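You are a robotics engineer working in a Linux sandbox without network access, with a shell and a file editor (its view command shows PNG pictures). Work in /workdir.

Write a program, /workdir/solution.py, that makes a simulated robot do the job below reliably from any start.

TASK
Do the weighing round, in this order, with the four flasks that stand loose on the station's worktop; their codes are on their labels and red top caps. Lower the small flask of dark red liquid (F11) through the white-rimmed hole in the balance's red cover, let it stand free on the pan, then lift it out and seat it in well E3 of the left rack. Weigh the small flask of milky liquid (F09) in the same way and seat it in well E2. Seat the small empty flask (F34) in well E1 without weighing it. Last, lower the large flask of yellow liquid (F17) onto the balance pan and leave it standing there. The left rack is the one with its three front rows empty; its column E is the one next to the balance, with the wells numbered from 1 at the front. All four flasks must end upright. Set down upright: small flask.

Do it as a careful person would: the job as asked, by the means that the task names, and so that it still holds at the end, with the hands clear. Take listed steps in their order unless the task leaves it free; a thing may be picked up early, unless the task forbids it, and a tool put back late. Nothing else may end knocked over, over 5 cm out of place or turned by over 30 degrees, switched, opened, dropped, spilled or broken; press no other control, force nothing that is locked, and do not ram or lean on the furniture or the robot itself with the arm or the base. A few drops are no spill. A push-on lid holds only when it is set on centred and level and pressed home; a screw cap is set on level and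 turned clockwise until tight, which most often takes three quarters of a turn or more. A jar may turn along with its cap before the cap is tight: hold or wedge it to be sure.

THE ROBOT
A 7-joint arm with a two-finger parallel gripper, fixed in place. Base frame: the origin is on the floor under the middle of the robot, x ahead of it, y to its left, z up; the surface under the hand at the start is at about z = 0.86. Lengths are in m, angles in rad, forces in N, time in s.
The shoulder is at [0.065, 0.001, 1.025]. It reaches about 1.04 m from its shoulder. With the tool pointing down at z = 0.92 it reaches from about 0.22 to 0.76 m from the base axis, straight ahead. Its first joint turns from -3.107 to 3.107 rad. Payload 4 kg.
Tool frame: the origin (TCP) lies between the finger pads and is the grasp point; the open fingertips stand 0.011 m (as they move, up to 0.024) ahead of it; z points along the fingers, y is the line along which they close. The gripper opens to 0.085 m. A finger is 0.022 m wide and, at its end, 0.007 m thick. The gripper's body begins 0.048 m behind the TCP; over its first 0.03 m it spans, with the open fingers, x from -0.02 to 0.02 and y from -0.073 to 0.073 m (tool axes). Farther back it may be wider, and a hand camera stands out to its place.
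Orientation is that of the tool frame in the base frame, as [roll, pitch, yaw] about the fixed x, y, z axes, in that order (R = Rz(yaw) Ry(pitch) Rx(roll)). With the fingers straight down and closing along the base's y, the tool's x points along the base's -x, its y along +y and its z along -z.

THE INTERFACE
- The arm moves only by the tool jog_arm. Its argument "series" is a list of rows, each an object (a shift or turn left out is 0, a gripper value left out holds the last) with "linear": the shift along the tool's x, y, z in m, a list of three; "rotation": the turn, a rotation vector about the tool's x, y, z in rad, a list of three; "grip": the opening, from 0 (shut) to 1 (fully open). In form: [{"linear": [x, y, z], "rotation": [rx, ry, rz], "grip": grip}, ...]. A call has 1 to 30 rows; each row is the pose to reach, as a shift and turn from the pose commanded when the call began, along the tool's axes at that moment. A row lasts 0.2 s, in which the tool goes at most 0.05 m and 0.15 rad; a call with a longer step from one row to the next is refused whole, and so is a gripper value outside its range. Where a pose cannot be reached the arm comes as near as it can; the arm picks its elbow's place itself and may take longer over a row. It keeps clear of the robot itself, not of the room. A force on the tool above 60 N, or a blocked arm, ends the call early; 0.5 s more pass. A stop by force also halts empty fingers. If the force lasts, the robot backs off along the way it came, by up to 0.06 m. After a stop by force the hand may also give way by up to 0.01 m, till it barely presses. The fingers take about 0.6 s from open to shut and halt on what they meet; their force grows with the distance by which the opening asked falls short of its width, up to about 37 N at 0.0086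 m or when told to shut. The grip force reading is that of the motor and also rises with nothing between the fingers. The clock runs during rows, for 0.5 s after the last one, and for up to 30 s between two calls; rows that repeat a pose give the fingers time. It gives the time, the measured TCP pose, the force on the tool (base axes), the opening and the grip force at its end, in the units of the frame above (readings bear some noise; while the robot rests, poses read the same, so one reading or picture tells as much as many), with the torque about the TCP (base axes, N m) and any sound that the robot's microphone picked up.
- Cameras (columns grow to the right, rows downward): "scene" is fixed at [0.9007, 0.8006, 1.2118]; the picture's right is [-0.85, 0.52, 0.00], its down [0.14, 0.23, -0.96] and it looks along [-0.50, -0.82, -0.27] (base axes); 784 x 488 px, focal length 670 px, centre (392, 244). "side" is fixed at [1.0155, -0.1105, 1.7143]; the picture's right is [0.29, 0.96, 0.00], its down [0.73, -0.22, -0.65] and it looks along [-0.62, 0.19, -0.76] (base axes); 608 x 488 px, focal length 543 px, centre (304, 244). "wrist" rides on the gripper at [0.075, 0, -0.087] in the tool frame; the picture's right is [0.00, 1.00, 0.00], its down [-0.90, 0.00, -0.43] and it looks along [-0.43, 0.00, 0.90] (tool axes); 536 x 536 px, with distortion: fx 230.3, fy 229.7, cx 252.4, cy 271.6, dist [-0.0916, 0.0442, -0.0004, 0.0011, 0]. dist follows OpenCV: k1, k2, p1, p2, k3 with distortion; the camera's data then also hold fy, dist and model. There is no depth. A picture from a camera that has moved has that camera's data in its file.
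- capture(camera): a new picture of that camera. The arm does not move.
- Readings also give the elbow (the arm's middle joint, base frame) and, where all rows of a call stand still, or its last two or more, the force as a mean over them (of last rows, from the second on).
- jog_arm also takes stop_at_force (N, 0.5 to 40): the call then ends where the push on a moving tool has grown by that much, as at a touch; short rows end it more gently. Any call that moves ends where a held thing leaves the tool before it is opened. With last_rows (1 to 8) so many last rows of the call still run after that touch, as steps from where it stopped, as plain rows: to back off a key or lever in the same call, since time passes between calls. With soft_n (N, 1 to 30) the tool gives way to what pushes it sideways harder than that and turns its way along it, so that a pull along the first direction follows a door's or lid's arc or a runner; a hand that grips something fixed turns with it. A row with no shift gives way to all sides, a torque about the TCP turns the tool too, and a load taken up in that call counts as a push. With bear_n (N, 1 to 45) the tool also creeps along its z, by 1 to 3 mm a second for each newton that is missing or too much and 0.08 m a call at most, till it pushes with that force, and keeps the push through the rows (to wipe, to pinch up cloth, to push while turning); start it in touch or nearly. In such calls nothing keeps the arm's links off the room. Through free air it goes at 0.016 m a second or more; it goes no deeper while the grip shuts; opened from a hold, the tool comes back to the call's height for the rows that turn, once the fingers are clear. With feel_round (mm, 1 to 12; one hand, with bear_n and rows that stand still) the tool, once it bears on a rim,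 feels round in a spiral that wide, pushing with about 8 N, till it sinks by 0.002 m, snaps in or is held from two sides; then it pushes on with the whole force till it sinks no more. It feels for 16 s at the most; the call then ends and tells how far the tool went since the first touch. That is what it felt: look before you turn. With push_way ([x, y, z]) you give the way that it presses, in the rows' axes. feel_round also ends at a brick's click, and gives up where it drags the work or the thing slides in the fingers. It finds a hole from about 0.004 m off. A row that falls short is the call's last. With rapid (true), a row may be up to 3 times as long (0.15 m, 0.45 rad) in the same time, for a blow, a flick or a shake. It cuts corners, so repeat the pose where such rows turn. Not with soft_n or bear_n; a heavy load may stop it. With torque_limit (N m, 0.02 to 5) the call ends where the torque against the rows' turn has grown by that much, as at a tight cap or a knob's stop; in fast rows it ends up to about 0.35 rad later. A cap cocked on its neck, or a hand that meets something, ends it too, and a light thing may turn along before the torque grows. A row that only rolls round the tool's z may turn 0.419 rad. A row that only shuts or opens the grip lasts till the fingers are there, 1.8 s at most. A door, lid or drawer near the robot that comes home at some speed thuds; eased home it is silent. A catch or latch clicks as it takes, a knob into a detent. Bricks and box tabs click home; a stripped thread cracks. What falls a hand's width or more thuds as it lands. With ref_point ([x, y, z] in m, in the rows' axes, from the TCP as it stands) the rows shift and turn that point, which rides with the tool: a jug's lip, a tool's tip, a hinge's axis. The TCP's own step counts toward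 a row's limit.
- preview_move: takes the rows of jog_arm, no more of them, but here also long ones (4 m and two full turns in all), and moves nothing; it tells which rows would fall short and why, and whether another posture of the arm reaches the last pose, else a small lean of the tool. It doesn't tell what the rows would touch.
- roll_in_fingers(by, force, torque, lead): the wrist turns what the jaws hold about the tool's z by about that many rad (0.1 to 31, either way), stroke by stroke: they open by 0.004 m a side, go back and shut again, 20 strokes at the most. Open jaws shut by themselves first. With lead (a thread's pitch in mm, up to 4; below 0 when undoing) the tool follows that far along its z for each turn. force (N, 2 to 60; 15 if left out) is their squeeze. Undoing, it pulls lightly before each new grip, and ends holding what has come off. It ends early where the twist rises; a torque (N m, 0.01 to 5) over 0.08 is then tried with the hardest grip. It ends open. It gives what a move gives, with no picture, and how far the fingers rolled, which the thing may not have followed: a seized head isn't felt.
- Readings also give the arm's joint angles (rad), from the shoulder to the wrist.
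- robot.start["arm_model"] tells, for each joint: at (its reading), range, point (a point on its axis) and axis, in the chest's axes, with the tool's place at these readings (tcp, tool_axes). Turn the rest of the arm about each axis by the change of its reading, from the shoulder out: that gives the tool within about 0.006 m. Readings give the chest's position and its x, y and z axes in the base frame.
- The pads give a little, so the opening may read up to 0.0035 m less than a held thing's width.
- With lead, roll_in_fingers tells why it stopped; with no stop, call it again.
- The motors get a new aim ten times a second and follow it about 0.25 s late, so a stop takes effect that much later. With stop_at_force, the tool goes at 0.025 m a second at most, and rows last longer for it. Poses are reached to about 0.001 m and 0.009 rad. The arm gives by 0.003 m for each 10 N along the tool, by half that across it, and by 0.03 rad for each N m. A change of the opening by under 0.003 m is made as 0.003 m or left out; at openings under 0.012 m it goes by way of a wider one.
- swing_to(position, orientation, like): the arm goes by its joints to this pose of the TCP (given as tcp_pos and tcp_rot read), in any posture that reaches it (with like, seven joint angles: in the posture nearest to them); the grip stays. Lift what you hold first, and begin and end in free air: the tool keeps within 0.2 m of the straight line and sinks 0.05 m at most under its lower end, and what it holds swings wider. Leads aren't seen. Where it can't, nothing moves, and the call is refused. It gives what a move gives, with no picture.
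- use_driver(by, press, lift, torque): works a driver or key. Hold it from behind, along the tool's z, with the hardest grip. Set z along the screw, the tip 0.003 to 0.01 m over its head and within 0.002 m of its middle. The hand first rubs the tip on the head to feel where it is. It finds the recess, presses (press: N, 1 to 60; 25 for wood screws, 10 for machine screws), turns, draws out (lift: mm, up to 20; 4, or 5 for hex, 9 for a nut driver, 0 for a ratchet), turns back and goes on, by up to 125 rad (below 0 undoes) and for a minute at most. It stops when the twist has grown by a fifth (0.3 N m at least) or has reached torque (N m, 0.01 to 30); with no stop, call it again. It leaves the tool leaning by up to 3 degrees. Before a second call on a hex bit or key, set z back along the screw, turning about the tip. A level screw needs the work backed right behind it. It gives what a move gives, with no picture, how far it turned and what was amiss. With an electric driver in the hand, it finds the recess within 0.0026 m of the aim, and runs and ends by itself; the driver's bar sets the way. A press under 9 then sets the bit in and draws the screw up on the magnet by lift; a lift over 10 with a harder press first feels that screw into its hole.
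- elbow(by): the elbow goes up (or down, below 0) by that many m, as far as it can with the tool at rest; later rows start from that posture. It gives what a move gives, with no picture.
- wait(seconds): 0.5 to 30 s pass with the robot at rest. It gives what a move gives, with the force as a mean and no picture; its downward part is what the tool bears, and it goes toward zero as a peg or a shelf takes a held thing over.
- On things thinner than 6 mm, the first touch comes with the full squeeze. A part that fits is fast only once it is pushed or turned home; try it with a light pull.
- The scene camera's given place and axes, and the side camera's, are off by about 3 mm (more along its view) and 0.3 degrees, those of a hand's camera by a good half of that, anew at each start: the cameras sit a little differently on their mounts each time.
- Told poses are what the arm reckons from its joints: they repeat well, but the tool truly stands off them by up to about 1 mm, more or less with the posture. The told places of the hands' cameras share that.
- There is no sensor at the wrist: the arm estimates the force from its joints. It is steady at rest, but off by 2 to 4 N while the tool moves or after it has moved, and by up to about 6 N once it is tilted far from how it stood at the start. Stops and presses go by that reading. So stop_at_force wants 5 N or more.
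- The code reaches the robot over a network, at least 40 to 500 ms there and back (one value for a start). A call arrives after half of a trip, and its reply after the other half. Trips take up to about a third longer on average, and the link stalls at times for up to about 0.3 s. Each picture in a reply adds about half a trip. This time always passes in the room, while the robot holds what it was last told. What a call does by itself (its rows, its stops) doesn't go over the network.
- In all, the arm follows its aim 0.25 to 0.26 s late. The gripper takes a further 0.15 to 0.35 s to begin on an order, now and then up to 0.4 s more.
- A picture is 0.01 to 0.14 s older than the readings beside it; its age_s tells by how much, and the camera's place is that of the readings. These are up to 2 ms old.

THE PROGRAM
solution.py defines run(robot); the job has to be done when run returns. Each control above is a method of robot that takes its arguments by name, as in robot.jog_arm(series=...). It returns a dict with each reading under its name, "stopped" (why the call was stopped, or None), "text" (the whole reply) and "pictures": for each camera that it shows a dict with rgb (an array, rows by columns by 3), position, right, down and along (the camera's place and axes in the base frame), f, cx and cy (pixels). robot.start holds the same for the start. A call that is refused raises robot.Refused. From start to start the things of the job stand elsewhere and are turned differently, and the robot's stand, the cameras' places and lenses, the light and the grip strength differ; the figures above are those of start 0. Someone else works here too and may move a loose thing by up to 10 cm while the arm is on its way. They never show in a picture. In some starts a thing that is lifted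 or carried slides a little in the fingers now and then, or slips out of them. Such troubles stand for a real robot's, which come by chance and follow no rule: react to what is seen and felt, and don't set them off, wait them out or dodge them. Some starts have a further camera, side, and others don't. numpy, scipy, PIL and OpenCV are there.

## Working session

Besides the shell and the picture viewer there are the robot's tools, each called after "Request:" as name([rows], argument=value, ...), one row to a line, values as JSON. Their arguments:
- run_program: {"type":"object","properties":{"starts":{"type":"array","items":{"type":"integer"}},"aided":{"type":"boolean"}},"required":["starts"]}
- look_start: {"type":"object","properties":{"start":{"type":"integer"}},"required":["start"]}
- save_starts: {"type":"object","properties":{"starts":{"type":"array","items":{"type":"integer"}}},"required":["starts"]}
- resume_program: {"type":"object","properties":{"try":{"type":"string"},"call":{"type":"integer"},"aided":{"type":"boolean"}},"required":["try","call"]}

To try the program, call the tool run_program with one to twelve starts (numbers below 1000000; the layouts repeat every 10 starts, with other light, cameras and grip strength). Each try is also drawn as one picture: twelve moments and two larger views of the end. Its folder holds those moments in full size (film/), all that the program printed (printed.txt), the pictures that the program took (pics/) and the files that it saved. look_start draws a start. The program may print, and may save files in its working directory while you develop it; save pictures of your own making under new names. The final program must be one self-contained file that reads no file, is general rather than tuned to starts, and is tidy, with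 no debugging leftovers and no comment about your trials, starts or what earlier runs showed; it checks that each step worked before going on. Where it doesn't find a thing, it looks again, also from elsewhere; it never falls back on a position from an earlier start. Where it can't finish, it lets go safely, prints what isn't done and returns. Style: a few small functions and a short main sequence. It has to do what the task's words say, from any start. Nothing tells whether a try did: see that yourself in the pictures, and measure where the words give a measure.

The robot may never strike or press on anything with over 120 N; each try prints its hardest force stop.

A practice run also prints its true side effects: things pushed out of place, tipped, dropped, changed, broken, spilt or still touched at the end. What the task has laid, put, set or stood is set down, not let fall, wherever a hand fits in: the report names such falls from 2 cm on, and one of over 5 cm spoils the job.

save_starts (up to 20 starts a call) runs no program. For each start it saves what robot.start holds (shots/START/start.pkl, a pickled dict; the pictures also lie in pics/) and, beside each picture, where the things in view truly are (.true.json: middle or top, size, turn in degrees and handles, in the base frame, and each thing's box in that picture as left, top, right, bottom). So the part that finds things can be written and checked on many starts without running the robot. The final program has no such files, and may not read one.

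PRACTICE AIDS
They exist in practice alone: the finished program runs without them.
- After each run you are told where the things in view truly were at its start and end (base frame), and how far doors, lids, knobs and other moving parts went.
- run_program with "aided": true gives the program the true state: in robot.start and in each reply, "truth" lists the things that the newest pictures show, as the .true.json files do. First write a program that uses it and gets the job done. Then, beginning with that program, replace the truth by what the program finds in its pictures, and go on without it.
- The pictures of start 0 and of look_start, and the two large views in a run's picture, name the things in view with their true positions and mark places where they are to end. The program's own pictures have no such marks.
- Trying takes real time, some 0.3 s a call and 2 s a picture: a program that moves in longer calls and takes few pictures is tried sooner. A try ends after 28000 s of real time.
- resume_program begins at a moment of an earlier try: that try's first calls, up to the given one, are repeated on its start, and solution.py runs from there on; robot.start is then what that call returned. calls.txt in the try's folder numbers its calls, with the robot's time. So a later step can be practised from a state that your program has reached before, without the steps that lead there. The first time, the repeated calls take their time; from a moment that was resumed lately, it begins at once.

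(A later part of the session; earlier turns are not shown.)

Request:
run_program(starts=[20,21,22,23,24,25,26,27,28,29], aided=true)

```text
start 20: the program ran to its end; ended at 222 s after 100 calls; force stops 0; side effects: spare small1/cap is still touched; picture: runs/005_start20/film.png
truly, at the start (base frame, m): small fermentation flask middle [0.42, 0.046, 0.939], turned -177.0 degrees; left rack well E3 top [0.77, 0.282, 0.893], turned -90.0 degrees; small fermentation flask middle [0.383, -0.17, 0.939], turned 137.0 degrees; small fermentation flask middle [0.439, 0.289, 0.939], turned 161.0 degrees; large fermentation flask middle [0.31, 0.194, 0.939], turned 97.0 degrees; vent cap middle [0.299, 0.193, 1.082], turned 97.0 degrees; airlock middle [0.299, 0.193, 1.044], turned 97.0 degrees; vent cap middle [0.435, 0.279, 1.076], turned 161.0 degrees; airlock middle [0.435, 0.279, 1.041], turned 161.0 degrees; vent cap middle [0.421, 0.035, 1.077], turned -177.0 degrees; airlock middle [0.421, 0.035, 1.041], turned -177.0 degrees
truly, at the end (base frame, m): small fermentation flask middle [0.779, 0.288, 0.972], turned 123.0 degrees; balance pan top [0.75, -0.01, 0.961], turned -90.0 degrees; left rack well E3 top [0.77, 0.282, 0.893], turned -90.0 degrees; small fermentation flask middle [0.693, 0.286, 0.972], turned 113.0 degrees; small fermentation flask middle [0.629, 0.301, 1.228], turned 75.0 degrees; left rack well E1 top [0.592, 0.282, 0.893], turned -90.0 degrees; large fermentation flask middle [0.31, 0.194, 0.939], turned 97.0 degrees; airlock middle [0.618, 0.303, 1.329], turned 75.0 degrees; vent cap middle [0.618, 0.303, 1.364], turned 75.0 degrees; vent cap middle [0.682, 0.281, 1.115], turned 113.0 degrees; airlock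 middle [0.682, 0.281, 1.077], turned 113.0 degrees; vent cap middle [0.769, 0.282, 1.11], turned 123.0 degrees; airlock middle [0.769, 0.282, 1.074], turned 123.0 degrees; vent cap middle [0.859, 0.46, 1.113], turned 109.0 degrees; airlock middle [0.859, 0.46, 1.076], turned 109.0 degrees; vent cap middle [0.86, 0.549, 1.11], turned 108.0 degrees
truly, parts that move: balance power key slides from 0 (shut) to 2 (open) mm: -0 at the start, -0 to -0 on the way, -0 at the end; balance test key slides from 0 (shut) to 2 (open) mm: -0 at the start, -0 to -0 on the way, -0 at the end; balance tare key slides from 0 (shut) to 2 (open) mm: -0 at the start, -0 to -0 on the way, -0 at the end; balance log key slides from 0 (shut) to 2 (open) mm: -0 at the start, -0 to -0 on the way, -0 at the end
Stopped: the arm does not reach. Not done: F34 to E1, F17 to pan
The hand could not be withdrawn: the arm does not reach
wall 09:48:02 1281

start 21: the program ran to its end; ended at 262 s after 105 calls; force stops 0; side effects: none; picture: runs/005_start21/film.png
truly, at the start (base frame, m): small fermentation flask middle [0.421, 0.037, 0.939], turned -23.0 degrees; balance pan top [0.7, -0.01, 0.961], turned -90.0 degrees; small fermentation flask middle [0.365, -0.199, 0.939], turned 140.0 degrees; small fermentation flask middle [0.26, 0.331, 0.939], turned -134.0 degrees; left rack well E1 top [0.542, 0.282, 0.893], turned -90.0 degrees; large fermentation flask middle [0.269, 0.2, 0.939], turned -136.0 degrees; vent cap middle [0.277, 0.192, 1.082], turned -136.0 degrees; vent cap middle [0.425, 0.047, 1.077], turned -23.0 degrees; airlock middle [0.277, 0.192, 1.044], turned -136.0 degrees; airlock middle [0.425, 0.047, 1.041], turned -23.0 degrees; vent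 cap middle [0.268, 0.323, 1.076], turned -134.0 degrees; airlock middle [0.268, 0.323, 1.041], turned -134.0 degrees; balance tare key middle [0.53, 0.1, 0.916], slid to -0.0 (shut 0.0, open 0.002); balance power key middle [0.533, 0.069, 0.928], slid to -0.0 (shut 0.0, open 0.002); balance test key middle [0.533, -0.091, 0.928], slid to -0.0 (shut 0.0, open 0.002); balance middle [0.645, -0.01, 0.92], turned -90.0 degrees
truly, at the end (base frame, m): small fermentation flask middle [0.708, 0.282, 0.972], turned -88.0 degrees; balance pan top [0.7, -0.01, 0.961], turned -90.0 degrees; small fermentation flask middle [0.621, 0.289, 0.972], turned -130.0 degrees; small fermentation flask middle [0.552, 0.277, 0.972], turned 65.0 degrees; left rack well E1 top [0.542, 0.282, 0.893], turned -90.0 degrees; large fermentation flask middle [0.708, -0.001, 1.04], turned 144.0 degrees; vent cap middle [0.701, -0.01, 1.183], turned 144.0 degrees; airlock middle [0.701, -0.01, 1.145], turned 144.0 degrees; vent cap middle [0.542, -0.368, 1.104], turned 132.0 degrees; airlock middle [0.542, -0.368, 1.067], turned 132.0 degrees; balance test key middle [0.533, -0.091, 0.928], slid to -0.0 (shut 0.0, open 0.002); balance log key middle [0.53, -0.12, 0.916], slid to -0.0 (shut 0.0, open 0.002); vent cap middle [0.542, -0.457, 1.103], turned 130.0 degrees; balance power key middle [0.533, 0.069, 0.928], slid to -0.0 (shut 0.0, open 0.002)
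truly, parts that move: balance tare key slides from 0 (shut) to 2 (open) mm: -0 at the start, -0 to -0 on the way, -0 at the end; balance power key slides from 0 (shut) to 2 (open) mm: -0 at the start, -0 to -0 on the way, -0 at the end; balance test key slides from 0 (shut) to 2 (open) mm: -0 at the start, -0 to -0 on the way, -0 at the end; balance log key slides from 0 (shut) to 2 (open) mm: -0 at the start, -0 to -0 on the way, -0 at the end
wall 09:47:06 1474

start 22: the program ran to its end; ended at 225 s after 99 calls; force stops 0; side effects: none; picture: runs/005_start22/film.png
truly, at the start (base frame, m): small fermentation flask middle [0.391, 0.042, 0.939], turned 141.0 degrees; balance pan top [0.8, -0.01, 0.961], turned -90.0 degrees; left rack well E3 top [0.82, 0.282, 0.893], turned -90.0 degrees; small fermentation flask middle [0.478, -0.192, 0.939], turned -73.0 degrees; left rack well E2 top [0.731, 0.282, 0.893], turned -90.0 degrees; small fermentation flask middle [0.432, 0.297, 0.939], turned -160.0 degrees; left rack well E1 top [0.642, 0.282, 0.893], turned -90.0 degrees; large fermentation flask middle [0.461, 0.169, 0.939], turned -141.0 degrees; vent cap middle [0.489, -0.189, 1.082], turned -73.0 degrees; airlock middle [0.489, -0.189, 1.044], turned -73.0 degrees; vent cap middle [0.384, 0.033, 1.077], turned 141.0 degrees; airlock middle [0.384, 0.033, 1.041], turned 141.0 degrees; vent cap middle [0.642, -0.368, 1.104], turned 132.0 degrees; airlock middle [0.642, -0.368, 1.067], turned 132.0 degrees; balance log key middle [0.63, -0.12, 0.916], slid to -0.0 (shut 0.0, open 0.002); balance test key middle [0.633, -0.091, 0.928], slid to -0.0 (shut 0.0, open 0.002)
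truly, at the end (base frame, m): small fermentation flask middle [0.832, 0.28, 0.972], turned 87.0 degrees; balance pan top [0.8, -0.01, 0.961], turned -90.0 degrees; left rack well E3 top [0.82, 0.282, 0.893], turned -90.0 degrees; small fermentation flask middle [0.721, 0.275, 0.972], turned -57.0 degrees; left rack well E2 top [0.731, 0.282, 0.893], turned -90.0 degrees; small fermentation flask middle [0.639, 0.292, 0.972], turned -165.0 degrees; left rack well E1 top [0.642, 0.282, 0.893], turned -90.0 degrees; large fermentation flask middle [0.8, 0.001, 1.04], turned -176.0 degrees; vent cap middle [0.8, -0.01, 1.183], turned -176.0 degrees; vent cap middle [0.642, -0.368, 1.104], turned 132.0 degrees; airlock middle [0.8, -0.01, 1.145], turned -176.0 degrees; balance test key middle [0.633, -0.091, 0.928], slid to -0.0 (shut 0.0, open 0.002); airlock middle [0.642, -0.368, 1.067], turned 132.0 degrees; balance log key middle [0.63, -0.12, 0.916], slid to -0.0 (shut 0.0, open 0.002)
truly, parts that move: balance log key slides from 0 (shut) to 2 (open) mm: -0 at the start, -0 to -0 on the way, -0 at the end; balance test key slides from 0 (shut) to 2 (open) mm: -0 at the start, -0 to -0 on the way, -0 at the end; balance tare key slides from 0 (shut) to 2 (open) mm: -0 at the start, -0 to -0 on the way, -0 at the end; balance power key slides from 0 (shut) to 2 (open) mm: -0 at the start, -0 to -0 on the way, -0 at the end
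wall 09:47:04 1227

start 23: the program ran to its end; ended at 242 s after 100 calls; force stops 0; side effects: none; picture: runs/005_start23/film.png
truly, at the start (base frame, m): small fermentation flask middle [0.307, 0.054, 0.939], turned -36.0 degrees; balance pan top [0.75, -0.01, 0.961], turned -90.0 degrees; left rack well E3 top [0.77, 0.282, 0.893], turned -90.0 degrees; small fermentation flask middle [0.466, -0.126, 0.939], turned 111.0 degrees; left rack well E2 top [0.681, 0.282, 0.893], turned -90.0 degrees; small fermentation flask middle [0.401, 0.293, 0.939], turned 157.0 degrees; left rack well E1 top [0.592, 0.282, 0.893], turned -90.0 degrees; large fermentation flask middle [0.435, 0.177, 0.939], turned -62.0 degrees; vent cap middle [0.456, -0.13, 1.082], turned 111.0 degrees; airlock middle [0.456, -0.13, 1.044], turned 111.0 degrees; vent cap middle [0.313, 0.063, 1.077], turned -36.0 degrees; airlock middle [0.313, 0.063, 1.041], turned -36.0 degrees; vent cap middle [0.445, 0.182, 1.082], turned -62.0 degrees; airlock middle [0.445, 0.182, 1.044], turned -62.0 degrees; balance test key middle [0.583, -0.091, 0.928], slid to -0.0 (shut 0.0, open 0.002); balance log key middle [0.58, -0.12, 0.916], slid to -0.0 (shut 0.0, open 0.002)
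truly, at the end (base frame, m): small fermentation flask middle [0.76, 0.287, 0.972], turned -120.0 degrees; balance pan top [0.75, -0.01, 0.961], turned -90.0 degrees; left rack well E3 top [0.77, 0.282, 0.893], turned -90.0 degrees; small fermentation flask middle [0.69, 0.278, 0.972], turned 61.0 degrees; left rack well E2 top [0.681, 0.282, 0.893], turned -90.0 degrees; small fermentation flask middle [0.591, 0.292, 0.972], turned -173.0 degrees; left rack well E1 top [0.592, 0.282, 0.893], turned -90.0 degrees; large fermentation flask middle [0.739, -0.014, 1.04], turned -72.0 degrees; vent cap middle [0.592, 0.281, 1.109], turned -173.0 degrees; airlock middle [0.592, 0.281, 1.074], turned -173.0 degrees; vent cap middle [0.749, -0.011, 1.183], turned -72.0 degrees; airlock middle [0.749, -0.011, 1.145], turned -72.0 degrees; vent cap middle [0.68, 0.283, 1.115], turned 61.0 degrees; airlock middle [0.68, 0.283, 1.077], turned 61.0 degrees; balance power key middle [0.583, 0.069, 0.928], slid to -0.0 (shut 0.0, open 0.002); balance tare key middle [0.58, 0.1, 0.916], slid to -0.0 (shut 0.0, open 0.002)
truly, parts that move: balance test key slides from 0 (shut) to 2 (open) mm: -0 at the start, -0 to -0 on the way, -0 at the end; balance log key slides from 0 (shut) to 2 (open) mm: -0 at the start, -0 to -0 on the way, -0 at the end; balance tare key slides from 0 (shut) to 2 (open) mm: -0 at the start, -0 to -0 on the way, -0 at the end; balance power key slides from 0 (shut) to 2 (open) mm: -0 at the start, -0 to -0 on the way, -0 at the end
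wall 09:48:02 1387

start 24: the program ran to its end; ended at 262 s after 107 calls; force stops 0; side effects: none; picture: runs/005_start24/film.png
truly, at the start (base frame, m): small fermentation flask middle [0.203, -0.174, 0.939], turned -176.0 degrees; small fermentation flask middle [0.092, -0.393, 0.939], turned 5.0 degrees; small fermentation flask middle [0.493, -0.05, 0.939], turned -20.0 degrees; left rack well E1 top [0.583, -0.184, 0.893], turned -135.0 degrees; large fermentation flask middle [0.411, -0.125, 0.939], turned 33.0 degrees; vent cap middle [0.405, -0.115, 1.082], turned 33.0 degrees; airlock middle [0.405, -0.115, 1.044], turned 33.0 degrees; vent cap middle [0.496, -0.04, 1.076], turned -20.0 degrees; vent cap middle [0.204, -0.185, 1.077], turned -176.0 degrees; airlock middle [0.496, -0.04, 1.041], turned -20.0 degrees; airlock middle [0.204, -0.185, 1.041], turned -176.0 degrees; balance power key middle [0.426, -0.328, 0.928], slid to -0.0 (shut 0.0, open 0.002); balance tare key middle [0.445, -0.304, 0.916], slid to -0.0 (shut 0.0, open 0.002); balance test key middle [0.312, -0.441, 0.928], slid to -0.0 (shut 0.0, open 0.002); balance middle [0.449, -0.463, 0.92], turned -135.0 degrees; balance log key middle [0.29, -0.459, 0.916], slid to -0.0 (shut 0.0, open 0.002)
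truly, at the end (base frame, m): small fermentation flask middle [0.696, -0.305, 0.972], turned -110.0 degrees; small fermentation flask middle [0.657, -0.246, 0.972], turned 90.0 degrees; small fermentation flask middle [0.582, -0.195, 0.972], turned 5.0 degrees; large fermentation flask middle [0.492, -0.511, 1.04], turned 28.0 degrees; vent cap middle [0.581, -0.183, 1.109], turned 5.0 degrees; airlock middle [0.581, -0.183, 1.074], turned 5.0 degrees; vent cap middle [0.487, -0.501, 1.183], turned 28.0 degrees; vent cap middle [0.645, -0.246, 1.115], turned 90.0 degrees; airlock middle [0.487, -0.501, 1.145], turned 28.0 degrees; airlock middle [0.645, -0.246, 1.077], turned 90.0 degrees; balance power key middle [0.426, -0.328, 0.928], slid to -0.0 (shut 0.0, open 0.002); vent cap middle [0.706, -0.309, 1.11], turned -110.0 degrees; balance tare key middle [0.445, -0.304, 0.916], slid to -0.0 (shut 0.0, open 0.002); airlock middle [0.706, -0.309, 1.074], turned -110.0 degrees; balance test key middle [0.312, -0.441, 0.928], slid to -0.0 (shut 0.0, open 0.002)
truly, parts that move: balance power key slides from 0 (shut) to 2 (open) mm: -0 at the start, -0 to -0 on the way, -0 at the end; balance tare key slides from 0 (shut) to 2 (open) mm: -0 at the start, -0 to -0 on the way, -0 at the end; balance test key slides from 0 (shut) to 2 (open) mm: -0 at the start, -0 to -0 on the way, -0 at the end; balance log key slides from 0 (shut) to 2 (open) mm: -0 at the start, -0 to -0 on the way, -0 at the end
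wall 09:48:02 1433

start 25: the program ran to its end; ended at 281 s after 103 calls; force stops 0; side effects: none; picture: runs/005_start25/film.png
truly, at the start (base frame, m): small fermentation flask middle [0.489, -0.088, 0.939], turned -84.0 degrees; balance pan top [0.8, -0.01, 0.961], turned -90.0 degrees; left rack well E3 top [0.82, 0.282, 0.893], turned -90.0 degrees; small fermentation flask middle [0.383, -0.206, 0.939], turned 179.0 degrees; left rack well E2 top [0.731, 0.282, 0.893], turned -90.0 degrees; small fermentation flask middle [0.449, 0.285, 0.939], turned 83.0 degrees; left rack well E1 top [0.642, 0.282, 0.893], turned -90.0 degrees; large fermentation flask middle [0.379, 0.116, 0.939], turned -39.0 degrees; vent cap middle [0.383, -0.217, 1.082], turned 179.0 degrees; vent cap middle [0.5, -0.087, 1.077], turned -84.0 degrees; airlock middle [0.383, -0.217, 1.044], turned 179.0 degrees; airlock middle [0.5, -0.087, 1.041], turned -84.0 degrees; vent cap middle [0.386, 0.125, 1.082], turned -39.0 degrees; airlock middle [0.386, 0.125, 1.044], turned -39.0 degrees; balance test key middle [0.633, -0.091, 0.928], slid to -0.0 (shut 0.0, open 0.002); vent cap middle [0.642, -0.368, 1.104], turned 132.0 degrees
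truly, at the end (base frame, m): small fermentation flask middle [0.812, 0.274, 0.972], turned -45.0 degrees; balance pan top [0.8, -0.01, 0.961], turned -90.0 degrees; left rack well E3 top [0.82, 0.282, 0.893], turned -90.0 degrees; small fermentation flask middle [0.732, 0.293, 0.972], turned 174.0 degrees; left rack well E2 top [0.731, 0.282, 0.893], turned -90.0 degrees; small fermentation flask middle [0.652, 0.275, 0.972], turned 57.0 degrees; left rack well E1 top [0.642, 0.282, 0.893], turned -90.0 degrees; large fermentation flask middle [0.788, -0.01, 1.04], turned -89.0 degrees; vent cap middle [0.799, -0.009, 1.183], turned -89.0 degrees; vent cap middle [0.642, -0.368, 1.104], turned 132.0 degrees; airlock middle [0.799, -0.009, 1.145], turned -89.0 degrees; balance test key middle [0.633, -0.091, 0.928], slid to -0.0 (shut 0.0, open 0.002); airlock middle [0.642, -0.368, 1.067], turned 132.0 degrees
truly, parts that move: balance test key slides from 0 (shut) to 2 (open) mm: -0 at the start, -0 to -0 on the way, -0 at the end; balance tare key slides from 0 (shut) to 2 (open) mm: -0 at the start, -0 to -0 on the way, -0 at the end; balance power key slides from 0 (shut) to 2 (open) mm: -0 at the start, -0 to -0 on the way, -0 at the end; balance log key slides from 0 (shut) to 2 (open) mm: -0 at the start, -0 to -0 on the way, -0 at the end
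wall 09:47:05 1537

start 26: the program ran to its end; ended at 252 s after 120 calls; force stops 0; side effects: none; picture: runs/005_start26/film.png
truly, at the start (base frame, m): small fermentation flask middle [0.276, -0.069, 0.939], turned -39.0 degrees; balance pan top [0.7, -0.01, 0.961], turned -90.0 degrees; left rack well E3 top [0.72, 0.282, 0.893], turned -90.0 degrees; small fermentation flask middle [0.373, -0.135, 0.939], turned -2.0 degrees; left rack well E2 top [0.631, 0.282, 0.893], turned -90.0 degrees; small fermentation flask middle [0.432, 0.353, 0.939], turned 124.0 degrees; left rack well E1 top [0.542, 0.282, 0.893], turned -90.0 degrees; large fermentation flask middle [0.296, 0.177, 0.939], turned 37.0 degrees; vent cap middle [0.283, -0.06, 1.077], turned -39.0 degrees; vent cap middle [0.373, -0.124, 1.082], turned -2.0 degrees; airlock middle [0.283, -0.06, 1.041], turned -39.0 degrees; airlock middle [0.373, -0.124, 1.044], turned -2.0 degrees; vent cap middle [0.289, 0.186, 1.082], turned 37.0 degrees; airlock middle [0.289, 0.186, 1.044], turned 37.0 degrees; balance power key middle [0.533, 0.069, 0.928], slid to -0.0 (shut 0.0, open 0.002); balance test key middle [0.533, -0.091, 0.928], slid to -0.0 (shut 0.0, open 0.002)
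truly, at the end (base frame, m): small fermentation flask middle [0.725, 0.272, 0.972], turned 36.0 degrees; left rack well E3 top [0.72, 0.282, 0.893], turned -90.0 degrees; small fermentation flask middle [0.623, 0.273, 0.972], turned -37.0 degrees; left rack well E2 top [0.631, 0.282, 0.893], turned -90.0 degrees; small fermentation flask middle [0.551, 0.285, 0.972], turned 109.0 degrees; left rack well E1 top [0.542, 0.282, 0.893], turned -90.0 degrees; large fermentation flask middle [0.693, -0.021, 1.04], turned -38.0 degrees; vent cap middle [0.7, -0.012, 1.183], turned -38.0 degrees; airlock middle [0.7, -0.012, 1.145], turned -38.0 degrees; vent cap middle [0.542, -0.368, 1.104], turned 132.0 degrees; airlock middle [0.542, -0.368, 1.067], turned 132.0 degrees; balance test key middle [0.533, -0.091, 0.928], slid to -0.0 (shut 0.0, open 0.002); balance log key middle [0.53, -0.12, 0.916], slid to -0.0 (shut 0.0, open 0.002); vent cap middle [0.542, -0.457, 1.103], turned 130.0 degrees; balance power key middle [0.533, 0.069, 0.928], slid to -0.0 (shut 0.0, open 0.002)
truly, parts that move: balance power key slides from 0 (shut) to 2 (open) mm: -0 at the start, -0 to -0 on the way, -0 at the end; balance test key slides from 0 (shut) to 2 (open) mm: -0 at the start, -0 to -0 on the way, -0 at the end; balance tare key slides from 0 (shut) to 2 (open) mm: -0 at the start, -0 to -0 on the way, -0 at the end; balance log key slides from 0 (shut) to 2 (open) mm: -0 at the start, -0 to -0 on the way, -0 at the end
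wall 09:48:55 1414

start 27: the program ran to its end; ended at 221 s after 103 calls; force stops 0; side effects: none; picture: runs/005_start27/film.png
truly, at the start (base frame, m): small fermentation flask middle [0.463, 0.098, 0.939], turned 157.0 degrees; balance pan top [0.75, 0.04, 0.961], turned -90.0 degrees; small fermentation flask middle [0.463, -0.203, 0.939], turned 20.0 degrees; small fermentation flask middle [0.361, 0.389, 0.939], turned -131.0 degrees; large fermentation flask middle [0.362, 0.233, 0.939], turned -81.0 degrees; vent cap middle [0.459, 0.088, 1.077], turned 157.0 degrees; vent cap middle [0.373, 0.235, 1.082], turned -81.0 degrees; airlock middle [0.459, 0.088, 1.041], turned 157.0 degrees; airlock middle [0.373, 0.235, 1.044], turned -81.0 degrees; vent cap middle [0.369, 0.382, 1.076], turned -131.0 degrees; airlock middle [0.369, 0.382, 1.041], turned -131.0 degrees; vent cap middle [0.459, -0.192, 1.082], turned 20.0 degrees; balance power key middle [0.583, 0.119, 0.928], slid to -0.0 (shut 0.0, open 0.002); airlock middle [0.459, -0.192, 1.044], turned 20.0 degrees; balance tare key middle [0.58, 0.15, 0.916], slid to -0.0 (shut 0.0, open 0.002); balance test key middle [0.583, -0.041, 0.928], slid to -0.0 (shut 0.0, open 0.002)
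truly, at the end (base frame, m): small fermentation flask middle [0.781, 0.334, 0.972], turned 98.0 degrees; balance pan top [0.75, 0.04, 0.961], turned -90.0 degrees; small fermentation flask middle [0.689, 0.328, 0.972], turned 64.0 degrees; small fermentation flask middle [0.587, 0.341, 0.972], turned -156.0 degrees; large fermentation flask middle [0.743, 0.048, 1.04], turned -136.0 degrees; vent cap middle [0.592, -0.318, 1.104], turned 132.0 degrees; vent cap middle [0.751, 0.04, 1.183], turned -136.0 degrees; airlock middle [0.751, 0.04, 1.145], turned -136.0 degrees; airlock middle [0.592, -0.318, 1.067], turned 132.0 degrees; balance test key middle [0.583, -0.041, 0.928], slid to -0.0 (shut 0.0, open 0.002); balance log key middle [0.58, -0.07, 0.916], slid to -0.0 (shut 0.0, open 0.002); vent cap middle [0.592, -0.407, 1.103], turned 130.0 degrees
truly, parts that move: balance power key slides from 0 (shut) to 2 (open) mm: -0 at the start, -0 to -0 on the way, -0 at the end; balance tare key slides from 0 (shut) to 2 (open) mm: -0 at the start, -0 to -0 on the way, -0 at the end; balance test key slides from 0 (shut) to 2 (open) mm: -0 at the start, -0 to -0 on the way, -0 at the end; balance log key slides from 0 (shut) to 2 (open) mm: -0 at the start, -0 to -0 on the way, -0 at the end
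wall 09:48:55 1150

start 28: the program ran to its end; ended at 253 s after 99 calls; force stops 0; side effects: none; picture: runs/005_start28/film.png
truly, at the start (base frame, m): small fermentation flask middle [0.313, -0.145, 0.939], turned -151.0 degrees; small fermentation flask middle [0.485, -0.277, 0.939], turned 146.0 degrees; small fermentation flask middle [0.376, 0.223, 0.939], turned 162.0 degrees; large fermentation flask middle [0.364, 0.107, 0.939], turned -116.0 degrees; vent cap middle [0.374, 0.102, 1.082], turned -116.0 degrees; airlock middle [0.374, 0.102, 1.044], turned -116.0 degrees; vent cap middle [0.373, 0.212, 1.076], turned 162.0 degrees; vent cap middle [0.319, -0.155, 1.077], turned -151.0 degrees; airlock middle [0.373, 0.212, 1.041], turned 162.0 degrees; airlock middle [0.319, -0.155, 1.041], turned -151.0 degrees; balance power key middle [0.583, 0.019, 0.928], slid to -0.0 (shut 0.0, open 0.002); balance tare key middle [0.58, 0.05, 0.916], slid to -0.0 (shut 0.0, open 0.002); vent cap middle [0.479, -0.286, 1.082], turned 146.0 degrees; balance test key middle [0.583, -0.141, 0.928], slid to -0.0 (shut 0.0, open 0.002); airlock middle [0.479, -0.286, 1.044], turned 146.0 degrees; balance middle [0.695, -0.06, 0.92], turned -90.0 degrees
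truly, at the end (base frame, m): small fermentation flask middle [0.771, 0.243, 0.972], turned 170.0 degrees; left rack well E3 top [0.77, 0.232, 0.893], turned -90.0 degrees; small fermentation flask middle [0.688, 0.242, 0.972], turned 146.0 degrees; small fermentation flask middle [0.589, 0.244, 0.972], turned -168.0 degrees; large fermentation flask middle [0.747, -0.05, 1.04], turned -171.0 degrees; vent cap middle [0.749, -0.061, 1.183], turned -171.0 degrees; airlock middle [0.749, -0.061, 1.145], turned -171.0 degrees; vent cap middle [0.592, -0.418, 1.104], turned 132.0 degrees; balance test key middle [0.583, -0.141, 0.928], slid to -0.0 (shut 0.0, open 0.002); balance log key middle [0.58, -0.17, 0.916], slid to -0.0 (shut 0.0, open 0.002); airlock middle [0.592, -0.418, 1.067], turned 132.0 degrees; vent cap middle [0.592, 0.233, 1.109], turned -168.0 degrees; balance power key middle [0.583, 0.019, 0.928], slid to -0.0 (shut 0.0, open 0.002)
truly, parts that move: balance power key slides from 0 (shut) to 2 (open) mm: -0 at the start, -0 to -0 on the way, -0 at the end; balance tare key slides from 0 (shut) to 2 (open) mm: -0 at the start, -0 to -0 on the way, -0 at the end; balance test key slides from 0 (shut) to 2 (open) mm: -0 at the start, -0 to -0 on the way, -0 at the end; balance log key slides from 0 (shut) to 2 (open) mm: -0 at the start, -0 to -0 on the way, -0 at the end
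wall 09:47:59 1388

start 29: the program ran to its end; ended at 242 s after 109 calls; force stops 0; side effects: none; picture: runs/005_start29/film.png
truly, at the start (base frame, m): small fermentation flask middle [0.463, -0.001, 0.939], turned -4.0 degrees; balance pan top [0.75, 0.04, 0.961], turned -90.0 degrees; left rack well E3 top [0.77, 0.332, 0.893], turned -90.0 degrees; small fermentation flask middle [0.432, -0.155, 0.939], turned 159.0 degrees; left rack well E2 top [0.681, 0.332, 0.893], turned -90.0 degrees; small fermentation flask middle [0.38, 0.4, 0.939], turned 142.0 degrees; left rack well E1 top [0.592, 0.332, 0.893], turned -90.0 degrees; large fermentation flask middle [0.314, 0.216, 0.939], turned 96.0 degrees; vent cap middle [0.464, 0.01, 1.077], turned -4.0 degrees; airlock middle [0.464, 0.01, 1.041], turned -4.0 degrees; vent cap middle [0.428, -0.165, 1.082], turned 159.0 degrees; vent cap middle [0.303, 0.215, 1.082], turned 96.0 degrees; airlock middle [0.428, -0.165, 1.044], turned 159.0 degrees; airlock middle [0.303, 0.215, 1.044], turned 96.0 degrees; balance test key middle [0.583, -0.041, 0.928], slid to -0.0 (shut 0.0, open 0.002); balance power key middle [0.583, 0.119, 0.928], slid to -0.0 (shut 0.0, open 0.002)
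truly, at the end (base frame, m): small fermentation flask middle [0.759, 0.324, 0.972], turned -50.0 degrees; balance pan top [0.75, 0.04, 0.961], turned -90.0 degrees; left rack well E3 top [0.77, 0.332, 0.893], turned -90.0 degrees; small fermentation flask middle [0.672, 0.339, 0.972], turned -130.0 degrees; left rack well E2 top [0.681, 0.332, 0.893], turned -90.0 degrees; small fermentation flask middle [0.603, 0.332, 0.972], turned 92.0 degrees; left rack well E1 top [0.592, 0.332, 0.893], turned -90.0 degrees; large fermentation flask middle [0.754, 0.03, 1.04], turned 25.0 degrees; vent cap middle [0.592, -0.318, 1.104], turned 132.0 degrees; vent cap middle [0.75, 0.04, 1.183], turned 25.0 degrees; airlock middle [0.75, 0.04, 1.145], turned 25.0 degrees; airlock middle [0.592, -0.318, 1.067], turned 132.0 degrees; balance test key middle [0.583, -0.041, 0.928], slid to -0.0 (shut 0.0, open 0.002); balance log key middle [0.58, -0.07, 0.916], slid to -0.0 (shut 0.0, open 0.002); vent cap middle [0.592, -0.407, 1.103], turned 130.0 degrees
truly, parts that move: balance test key slides from 0 (shut) to 2 (open) mm: -0 at the start, -0 to -0 on the way, -0 at the end; balance power key slides from 0 (shut) to 2 (open) mm: -0 at the start, -0 to -0 on the way, -0 at the end; balance tare key slides from 0 (shut) to 2 (open) mm: -0 at the start, -0 to -0 on the way, -0 at the end; balance log key slides from 0 (shut) to 2 (open) mm: -0 at the start, -0 to -0 on the way, -0 at the end
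wall 09:47:07 1409
```

```bash
cd /workdir && grep -v "spot_caps" runs/005_start20/log.txt | tail -42 | cut -c1-290 | sed "s/out of reach, approached as far as the arm can/OOR/" | head -28
```

```text
#67 jog_arm w44 17 t 162.5 [0.679, 0.2823, 1.0423] F [3.4, 1.6, 1.2] gap 0.0436 41.6 q [ 3.1 -0.8  1.9  1.7  1.9  1.2 -1.7] el [ 0.36 -0.01  1.32]  
#68 capture w5 [0.6497 0.2814 1.153 ] [('small', [0.692, 0.286, 0.973], 113.0, 1, [0.893, 1.053]), ('vent ', [0.68, 0.281, 1.115], 113.0, 1, [1.104, 1.127])]
    check F09 [0.6804 0.281  0.8926] yaw 110 lean [-0.3  0.1] in tool [ 70.3  -0.9 -47. ]
#69 jog_arm w15 2 t 165.6 [0.6792, 0.2824, 1.0426] F [2.4, 1.4, 0.4] gap 0.0851 0.0 q [ 3.1 -0.8  1.9  1.7  1.8  1.2 -1.7] el [ 0.36 -0.01  1.32]  
#70 jog_arm w11 5 t 167.4 [0.6791, 0.2828, 1.1716] F [3.0, 0.9, -0.8] gap 0.0851 0.1 q [ 3.  -0.7  1.8  1.4  1.6  1.3 -1.4] el [ 0.33 -0.02  1.35]  
#71 capture w2 [0.6499 0.2817 1.282 ] [('small', [0.693, 0.286, 0.972], 113.0, 0, [0.893, 1.052]), ('vent ', [0.682, 0.281, 1.115], 113.0, 0, [1.104, 1.126])]
    see_below F09 [0.6812 0.2812 0.893 ] yaw 90 lean [0. 0.]
    bring ======== done F09 E2
#72 jog_arm w23 15 t 172.3 [0.3549, 0.2207, 1.311] F [1.9, 1.5, 1.2] gap 0.0851 0.0 q [ 2.5 -0.4  1.1  1.1  0.6  1.9 -0.5] el [ 0.18 -0.08  1.42]  
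#73 capture w2 [0.3875 0.2441 1.418 ] []
    best_heading 90
#74 jog_arm w29 12 t 178.0 [0.4351, 0.2797, 1.14] F [2.5, 0.7, 0.0] gap 0.0851 0.0 q [ 2.6 -1.1  1.   1.6  0.8  1.4  0.2] el [ 0.37 -0.19  1.23]  
#75 elbow w22 0 t 182.1 [0.435, 0.2794, 1.1396] F [0.3, -1.0, -0.9] gap 0.0851 0.1 q [ 2.6 -0.2  2.3  1.6 -0.5  1.2  1.4] el [ 0.15 -0.03  1.44]  
#76 capture w4 [0.4339 0.2805 1.2542] [('small', [0.439, 0.289, 0.939], 161.0, 0, [0.86, 1.019]), ('vent ', [0.435, 0.279, 1.076], 161.0, 0, [1.065, 1.087])]
    see_below F34 [0.4342 0.2785 0.86  ] yaw 160 lean [0. 0.]
#77 jog_arm w15 3 t 185.2 [0.4341, 0.28, 1.1262] F [2.4, 0.5, -1.7] gap 0.0851 0.0 q [ 2.4 -0.3  2.2  1.8 -0.8  1.1  1.8] el [ 0.16 -0.07  1.43]  
#78 jog_arm w28 12 t 190.8 [0.4326, 0.2785, 1.0086] F [2.1, 0.4, 0.6] gap 0.0851 0.1 q [ 2.5 -0.5  2.2  2.  -0.8  0.8  2. ] el [ 0.24 -0.11  1.39]  
#79 capture w2 [0.4331 0.2491 1.1195] [('small', [0.439, 0.289, 0.939], 161.0, 0, [0.86, 1.019]), ('vent ', [0.435, 0.279, 1.076], 161.0, 0, [1.065, 1.087])]
#80 jog_arm w16 2 t 193.6 [0.4329, 0.2784, 1.009] F [3.0, 0.0, 0.0] gap 0.0436 41.5 q [ 2.5 -0.5  2.2  2.  -0.8  0.8  2. ] el [ 0.24 -0.11  1.39]  
    take True
    best_heading -10
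#81 jog_arm w39 30 t 199.7 [0.6242, 0.3108, 1.2963] F [1.4, 1.0, -0.7] gap 0.0436 41.5 q [ 3.1 -0.6  1.6  1.2  1.4  1.4 -1.1] el [ 0.28 -0.    1.38]  {'OOR': 'row 24 (row 24: joint 1 at its end (1 is at the shoulder); short by 0.008 m and 0.07 rad
#82 elbow w16 0 t 200.9 [0.6234, 0.3104, 1.2958] F [1.3, 1.6, 0.2] gap 0.0436 41.9 q [ 3.1 -0.5  1.7  1.2  1.4  1.4 -1.1] el [ 0.27 -0.    1.39]  {'OOR': 'row 1'}
#83 jog_arm w14 10 t 202.1 [0.6228, 0.3094, 1.2966] F [2.2, 1.2, -0.6] gap 0.0436 41.7 q [ 3.1 -0.5  1.7  1.2  1.4  1.4 -1.1] el [ 0.27 -0.    1.39]  {'OOR': 'row 2 (row 2: joint 1 at its end (1 is at the shoulder); short by 0.011 m and 0.087 rad)
#84 elbow w10 0 t 203.1 [0.6231, 0.3093, 1.2961] F [2.2, 1.2, -0.6] gap 0.0436 42.0 q [ 3.1 -0.5  1.7  1.2  1.4  1.4 -1.1] el [ 0.27 -0.    1.39]  {'OOR': 'row 1'}
#85 jog_arm w10 10 t 204.3 [0.6221, 0.3086, 1.2965] F [2.7, 2.0, -1.0] gap 0.0436 41.6 q [ 3.1 -0.6  1.6  1.2  1.4  1.4 -1.1] el [ 0.28 -0.01  1.39]  {'OOR': 'row 2 (row 2: joint 1 at its end (1 is at the shoulder); short by 0.011 m and 0.087 rad)
#86 elbow w12 0 t 205.5 [0.6221, 0.3086, 1.2966] F [2.7, 1.9, -1.0] gap 0.0436 42.3 q [ 3.1 -0.6  1.6  1.2  1.4  1.4 -1.1] el [ 0.28 -0.01  1.39]  {'OOR': 'row 1'}
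#87 jog_arm w13 10 t 206.7 [0.622, 0.3075, 1.2963] F [3.0, 1.9, -1.6] gap 0.0436 41.9 q [ 3.1 -0.6  1.6  1.2  1.4  1.4 -1.1] el [ 0.28 -0.01  1.39]  {'OOR': 'row 2 (row 2: joint 1 at its end (1 is at the shoulder); short by 0.011 m and 0.087 rad)'
```

```bash
cd /workdir && for s in 21 22 23 24 25 26 27 28 29; do echo "== $s"; grep -h "out of reach\|elbow w\|stopped\|take False\|see_below None" runs/005_start$s/log.txt | sed "s/out of reach, approached as far as the arm can/OOR/; s/F \[[^]]*\] gap//" | cut -c1-240; done
```

```text
== 21
#91 elbow w13 0 t 226.4 [0.274, 0.1924, 1.1398]  0.0853 0.0 q [ 1.  -0.2  0.8  1.9 -0.6  1.5  1.7] el [ 0.03 -0.07  1.44]  
== 22
#34 jog_arm w30 17 t 81.9 [0.8218, 0.2811, 1.0423]  0.0435 25.0 q [ 0.8  0.8  0.5  1.2  0.5  0.5 -1. ] el [0.29 0.2  1.32] stopped in row 17: the force on the tool changed by as much as was asked; the commanded pose now lies on the row's li
#63 jog_arm w43 17 t 146.5 [0.731, 0.2811, 1.0413]  0.0432 25.0 q [ 0.8  0.6  0.2  1.5  1.   0.5 -1.5] el [0.24 0.16 1.37] stopped in row 17: the force on the tool changed by as much as was asked; the commanded pose now lies on the row's li
#78 jog_arm w41 17 t 180.8 [0.6422, 0.2812, 1.0419]  0.0435 25.0 q [ 0.6  0.4 -0.2  1.8  1.5  0.6 -1.8] el [0.22 0.09 1.4 ] stopped in row 17: the force on the tool changed by as much as was asked; the commanded pose now lies on the row's l
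== 23
#62 elbow w52 0 t 154.0 [0.6807, 0.2785, 1.1364]  0.0435 43.9 q [ 1.   0.6  0.4  1.2  0.7  1.1 -1.4] el [0.2  0.2  1.37]  
== 24
#36 jog_arm w43 17 t 96.0 [0.7081, -0.3101, 1.0438]  0.0436 25.9 q [ 0.2  0.6  0.6  1.5  0.6  0.4 -1.2] el [0.31 0.03 1.36] stopped in row 17: the force on the tool changed by as much as was asked; the commanded pose now lies on the row's l
#51 jog_arm w51 17 t 137.8 [0.4885, -0.5003, 1.1108]  0.0436 25.9 q [-0.5  0.4  0.1  1.6  1.   0.6 -1.4] el [ 0.19 -0.08  1.42] stopped in row 17: the force on the tool changed by as much as was asked; the commanded pose now lies on the row
== 25
#65 elbow w51 0 t 179.4 [0.7308, 0.2795, 1.1378]  0.0433 34.8 q [ 0.9  0.5  0.5  1.3  0.5  0.6 -1. ] el [0.2  0.17 1.38]  
== 26
#77 jog_arm w43 17 t 166.2 [0.6306, 0.2807, 1.0436]  0.0435 30.6 q [ 1.4  0.6  1.   1.8  0.3  0.2 -0.9] el [0.1  0.24 1.37] stopped in row 17: the force on the tool changed by as much as was asked; the commanded pose now lies on the row's l
#104 elbow w15 0 t 218.6 [0.2898, 0.1838, 1.1397]  0.0853 0.0 q [ 1.  -0.2  0.9  1.9 -0.5  1.4  1.7] el [ 0.02 -0.08  1.44]  
== 27
#65 jog_arm w36 17 t 143.5 [0.6799, 0.3321, 1.0421]  0.0432 37.5 q [ 0.9  0.7  0.2  1.3  0.9  0.9 -1.7] el [0.23 0.22 1.34] stopped in row 17: the force on the tool changed by as much as was asked; the commanded pose now lies on the row's l
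== 28
#20 jog_arm w47 17 t 61.8 [0.7503, -0.0628, 1.1116]  0.0432 36.8 q [-0.8  0.6 -0.8  1.5 -0.2  0.4  0.8] el [ 0.21 -0.17  1.38] stopped in row 17: the force on the tool changed by as much as was asked; the commanded pose now lies on the row'
#34 jog_arm w48 17 t 92.5 [0.7723, 0.2307, 1.0438]  0.0432 36.2 q [ 0.8  0.7  0.5  1.4  0.7  0.4 -1.2] el [0.25 0.19 1.35] stopped in row 17: the force on the tool changed by as much as was asked; the commanded pose now lies on the row's li
== 29
```

```bash
cd /workdir && cat > dev/q.py <<'E'
import re,sys
for l in open(sys.argv[1]):
    m=re.match(r'#(\d+) (\w+) w\d+ (\d+) t ([\d.]+) (\[.*?\]).*gap ([\d.]+).* q \[(.*?)\] el \[(.*?)\]',l)
    if m and (int(m[3])>5 or m[2]!='jog_arm') and m[2]!='wait' and int(m[3]) not in (17,) and (len(sys.argv)<3 or int(m[1])<=int(sys.argv[2])):
        print(m[1],m[2][:5],m[3],m[4],[round(x,2) for x in eval(m[5])],'H' if float(m[6])<.06 else '-',' '.join(m[7].split()),'|',' '.join(m[8].split()))
E
python3 dev/q.py runs/005_start20/log.txt 66; echo; python3 dev/q.py runs/005_start26/log.txt
```

```text
2 swing 0 8.2 [0.34, -0.24, 1.31] - -0.6 -0. 0.1 1.1 0. 1.7 -0. | 0.04 0. 1.44
4 jog_a 10 11.4 [0.43, 0.0, 1.31] - -0.2 -0. -0.2 1.1 -0. 1.7 0. | 0.05 -0. 1.44
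6 jog_a 10 14.6 [0.34, 0.24, 1.31] - 0.1 -0. -0.5 1.1 -0. 1.7 0. | 0.05 -0.01 1.44
8 jog_a 12 19.7 [0.59, 0.28, 1.17] - -0.1 0.3 -0.6 1.3 -0.2 0.9 0.7 | 0.2 -0.02 1.42
10 jog_a 13 23.5 [0.75, -0.01, 1.17] - -0.3 0.5 -0.3 1. -0.2 1. 0.6 | 0.26 -0.08 1.39
12 jog_a 13 34.1 [0.42, 0.04, 1.14] - -0.9 -0.1 -0.4 1.9 -0.8 1.3 1.7 | 0.04 0.02 1.44
15 jog_a 12 41.6 [0.42, 0.03, 1.01] - -1. 0.2 -0.4 2.3 -1.1 1.1 2.4 | 0.11 -0.08 1.44
18 jog_a 25 50.5 [0.75, -0.01, 1.21] H -0.5 0.4 -0.4 1.3 -0.6 0.7 0.9 | 0.21 -0.09 1.41
29 jog_a 12 74.7 [0.75, -0.01, 1.11] - -0.6 0.5 -0.5 1.5 -0.7 0.5 1.1 | 0.22 -0.12 1.39
41 jog_a 24 100.5 [0.38, -0.18, 1.31] - 0.1 -0.1 0.6 1.1 0.1 1.7 -0. | 0.04 -0.01 1.45
43 jog_a 12 106.1 [0.38, -0.18, 1.14] - 0.5 -0.3 1.2 1.8 -0.4 1.2 1.3 | -0.04 -0.07 1.43
46 jog_a 12 114.2 [0.37, -0.18, 1.01] - 0.8 -0.7 1.7 2.3 -0.4 0.6 1.7 | -0.11 -0.21 1.35
49 jog_a 29 124.0 [0.75, -0.01, 1.21] H 2.3 -0.5 2.2 1.3 -0.1 0.7 0.6 | 0.21 -0.15 1.39
60 jog_a 12 147.1 [0.75, -0.01, 1.11] - 2.3 -0.6 2.1 1.5 -0. 0.4 0.7 | 0.22 -0.18 1.37

2 swing 0 9.4 [0.34, -0.24, 1.31] - -0.6 -0. 0.1 1.1 -0. 1.7 0. | 0.05 0. 1.44
4 jog_a 10 12.3 [0.42, -0.0, 1.31] - -0.3 -0. -0.3 1.1 -0. 1.7 0. | 0.04 -0. 1.45
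6 jog_a 10 15.2 [0.34, 0.23, 1.31] - 0.1 -0. -0.6 1.1 -0. 1.7 0. | 0.05 -0.01 1.44
8 jog_a 11 19.9 [0.54, 0.28, 1.17] - -0.2 0.2 -0.7 1.5 -0.3 0.9 0.7 | 0.15 -0.02 1.44
10 jog_a 13 23.6 [0.7, -0.01, 1.17] - -0.4 0.4 -0.4 1.2 -0.2 1. 0.6 | 0.21 -0.08 1.41
12 jog_a 23 36.1 [0.28, -0.06, 1.14] - 0.3 -0.2 -0.3 1.9 0.6 1.6 -2. | -0.01 -0.03 1.44
15 jog_a 12 43.1 [0.28, -0.06, 1.01] - 0.4 0.2 -0.4 2.3 0.8 1.5 -2.7 | 0.14 0.03 1.44
18 jog_a 27 52.1 [0.7, -0.01, 1.2] H 0.1 0.3 -0.2 1.4 0.9 0.8 -1.1 | 0.17 0. 1.43
31 jog_a 12 75.1 [0.7, -0.01, 1.11] - 0.2 0.3 -0.1 1.7 1.2 0.6 -1.5 | 0.2 0.02 1.42
36 jog_a 16 82.7 [0.72, 0.28, 1.14] H 0.5 0.5 -0.3 1.3 1.1 0.8 -1.3 | 0.25 0.09 1.39
45 jog_a 20 99.7 [0.4, -0.13, 1.31] - -0.6 -0. -0.2 1.1 -0. 1.7 0. | 0.05 0. 1.44
47 jog_a 13 105.4 [0.34, 0.23, 1.31] - -0. -0. -0.7 1.1 -0. 1.7 0. | 0.04 -0.01 1.44
52 jog_a 12 118.9 [0.37, -0.12, 1.01] - -0.9 0.2 0.4 2.3 -1. 1.3 2.5 | 0.12 -0.08 1.43
57 jog_a 26 128.6 [0.7, -0.01, 1.2] H -0.2 0.3 0. 1.4 -0.9 0.8 1.1 | 0.17 -0.03 1.43
68 jog_a 12 150.4 [0.7, -0.01, 1.11] - -0.3 0.3 -0.1 1.7 -1.1 0.6 1.5 | 0.19 -0.05 1.42
73 jog_a 18 158.6 [0.63, 0.28, 1.14] H 1.4 0.4 1. 1.6 0.3 0.4 -0.8 | 0.1 0.18 1.41
82 jog_a 14 173.7 [0.32, 0.25, 1.31] - 1.5 -0.1 0.6 1.1 0.1 1.7 -0. | 0.06 -0.02 1.44
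84 jog_a 10 178.7 [0.42, 0.35, 1.14] - 1.4 0. 0.5 1.7 0.5 0.8 -0.9 | 0.07 0.02 1.44
87 jog_a 12 186.4 [0.42, 0.35, 1.01] - 1.5 0.2 0.4 2.3 1.8 0.5 -2.4 | 0.07 0.1 1.43
92 jog_a 21 195.4 [0.54, 0.28, 1.14] H 1.5 0.2 0.7 1.9 0.9 0.6 -1.4 | 0.08 0.07 1.44
101 jog_a 12 210.8 [0.34, 0.23, 1.31] - 1.4 -0.1 0.6 1.1 0.1 1.7 -0. | 0.06 -0.02 1.44
103 jog_a 13 216.2 [0.29, 0.18, 1.14] - 1.7 -0.6 1. 1.9 -0.1 1.2 1.1 | 0.1 -0.23 1.38
104 elbow 0 218.6 [0.29, 0.18, 1.14] - 1. -0.2 0.9 1.9 -0.5 1.4 1.7 | 0.02 -0.08 1.44
107 jog_a 12 225.8 [0.29, 0.19, 1.01] - 0.7 0.4 1.2 2.3 -1. 1.6 2.8 | 0.19 0.1 1.41
110 jog_a 28 234.6 [0.7, -0.01, 1.21] H 0.6 0.5 1.4 1.5 -1.4 1.3 1.4 | 0.24 0.1 1.39
120 jog_a 13 251.8 [0.41, -0.1, 1.31] - 1.1 0.4 2.2 1.1 -0.6 1.9 0.5 | 0.14 0.13 1.42
```

```bash
cd /workdir && cat > dev/slides.py <<'E'
import re,sys,numpy as np
for f in sys.argv[1:]:
    rows=[];m_all=[]
    for l in open(f+'/log.txt'):
        m=re.search(r'check (\w+) \[(.*?)\] yaw \S+ lean \[(.*?)\] in tool \[(.*?)\]',l)
        if m: rows.append([*map(float,m[3].split()),*map(float,m[4].split())])
        if 'spot_caps' in l: m_all+=[float(x) for x in re.findall(r'\] (0\.\d+)',l)]
        if 'fit_station' in l: fs=l.strip()
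    r=np.array(rows); print(f[5:],len(r),'lean',abs(r[:,:2]).max(0),'tool',r[:,2:].min(0),r[:,2:].max(0),'match %.3f %.3f'%(min(m_all),np.median(m_all)),fs[-6:])
E
python3 dev/slides.py runs/005_*; grep -v "spot_caps" runs/005_start26/log.txt | sed -n '16,40p' | sed "s/ q \[.*//" | cut -c1-200
```

```text
005_start20 9 lean [0.4 0.1] tool [ 64.3  -0.9 -47.3] [ 70.3  -0.8 -44.3] match 0.958 0.986  0.76)
005_start21 13 lean [0.7 0.5] tool [ 64.1  -1.9 -48.6] [ 69.2  -1.4 -43.4] match 0.940 0.988  0.81)
005_start22 12 lean [0.4 0.6] tool [ 63.6  -0.4 -48.6] [ 69.4   0.2 -44.2] match 0.907 0.981  0.82)
005_start23 12 lean [0.3 0.3] tool [ 64.1  -0.6 -48.2] [ 69.4   0.1 -43.3] match 0.958 0.988  0.79)
005_start24 13 lean [0.6 0.5] tool [ 64.2  -2.5 -48.8] [ 70.9  -0.8 -44.1] match 0.950 0.984  0.79)
005_start25 12 lean [0.4 0.5] tool [ 63.4  -0.5 -47.7] [ 69.6   0.3 -44.8] match 0.951 0.983  0.81)
005_start26 17 lean [0.6 0.8] tool [ 63.4  -0.1 -47.9] [ 68.9   0.4 -43.2] match 0.924 0.981  0.82)
005_start27 12 lean [0.6 0.2] tool [ 64.5  -2.  -48.6] [ 70.3  -0.9 -44.1] match 0.948 0.983  0.74)
005_start28 12 lean [0.4 0.7] tool [ 64.6   1.4 -47.9] [ 70.8   2.2 -43.8] match 0.921 0.978  0.81)
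005_start29 14 lean [0.3 0.6] tool [ 63.   -0.6 -48.2] [ 69.7   0.7 -43.8] match 0.927 0.962  0.57)
    best_heading -80
#12 jog_arm w14 23 t 36.1 [0.2848, -0.0587, 1.1383] F [-0.4, -1.3, -2.4] gap 0.0853 0.2
#13 capture w3 [ 0.2846 -0.0583  1.2528] [('small', [0.276, -0.069, 0.939], -39.0, 0, [0.86, 1.019]), ('vent ', [0.283, -0.06, 1.077], -39.0, 0, [1.066, 1.088])]
    see_below F11 [ 0.2842 -0.059   0.86  ] yaw -40 lean [0. 0.]
#14 jog_arm w2 3 t 37.8 [0.2843, -0.0607, 1.125] F [0.3, -1.3, -4.9] gap 0.0853 0.1
#15 jog_arm w6 12 t 43.1 [0.2824, -0.0595, 1.0085] F [0.4, -0.9, -3.3] gap 0.0853 0.1
#16 capture w2 [ 0.2782 -0.0305  1.1189] [('small', [0.276, -0.069, 0.939], -39.0, 0, [0.86, 1.019]), ('vent ', [0.283, -0.06, 1.077], -39.0, 0, [1.066, 1.088])]
#17 jog_arm w5 2 t 46.0 [0.2826, -0.0593, 1.0088] F [0.9, -0.7, -3.5] gap 0.0435 30.6
    take True
    best_heading -25
#18 jog_arm w20 27 t 52.1 [0.6986, -0.0067, 1.2042] F [-1.4, -0.6, -4.6] gap 0.0435 30.3
#19 capture w11 [0.6738 0.0063 1.3154] [('small', [0.702, -0.017, 1.135], 17.0, 0, [1.055, 1.215]), ('vent ', [0.699, -0.007, 1.273], 17.0, 0, [1.262, 1.284])]
    check F11 [ 0.6999 -0.0039  1.0559] yaw 16 lean [ 0.3 -0.3] in tool [ 66.    0.1 -43.3]
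#20 jog_arm w13 1 t 53.3 [0.698, -0.0102, 1.2043] F [-1.4, -0.3, -4.8] gap 0.0435 31.0
#21 capture w4 [0.6722 0.0031 1.3151] [('small', [0.702, -0.02, 1.135], 17.0, 0, [1.056, 1.215]), ('vent ', [0.698, -0.01, 1.273], 17.0, 0, [1.262, 1.284])]
    check F11 [ 0.7001 -0.0073  1.0559] yaw 16 lean [-0.1 -0.2] in tool [ 66.    0.1 -43.3]
#22 jog_arm w45 17 t 59.4 [0.6979, -0.0113, 1.1097] F [0.1, -1.8, -1.0] gap 0.0435 30.6
#23 capture w5 [0.6721 0.0027 1.2203] [('small', [0.702, -0.022, 1.041], 17.0, 0, [0.961, 1.12]), ('vent ', [0.698, -0.011, 1.178], 17.0, 0, [1.167, 1.189])]
    check F11 [ 0.6999 -0.0095  0.9611] yaw 15 lean [-0.1  0.1] in tool [ 66.    0.1 -43.2]
#24 jog_arm w16 2 t 62.5 [0.6981, -0.0115, 1.1103] F [0.0, -1.3, -1.7] gap 0.0853 0.0
#25 jog_arm w9 5 t 64.1 [0.6983, -0.0106, 1.2383] F [-0.5, 0.3, -1.1] gap 0.0853 0.1
#26 capture w2 [0.6728 0.0031 1.349 ] [('small', [0.702, -0.022, 1.04], 17.0, 0, [0.961, 1.12]), ('vent ', [0.698, -0.012, 1.178], 17.0, 0, [1.167, 1.189])]
    see_below F11 [ 0.6993 -0.0099  0.961 ] yaw 35 lean [0. 0.]
    bring ======== done F11 pan
#27 wait w9 0 t 66.2 [0.6981, -0.0105, 1.2382] F [-0.7, 0.2, -1.0] gap 0.0853 0.0
```

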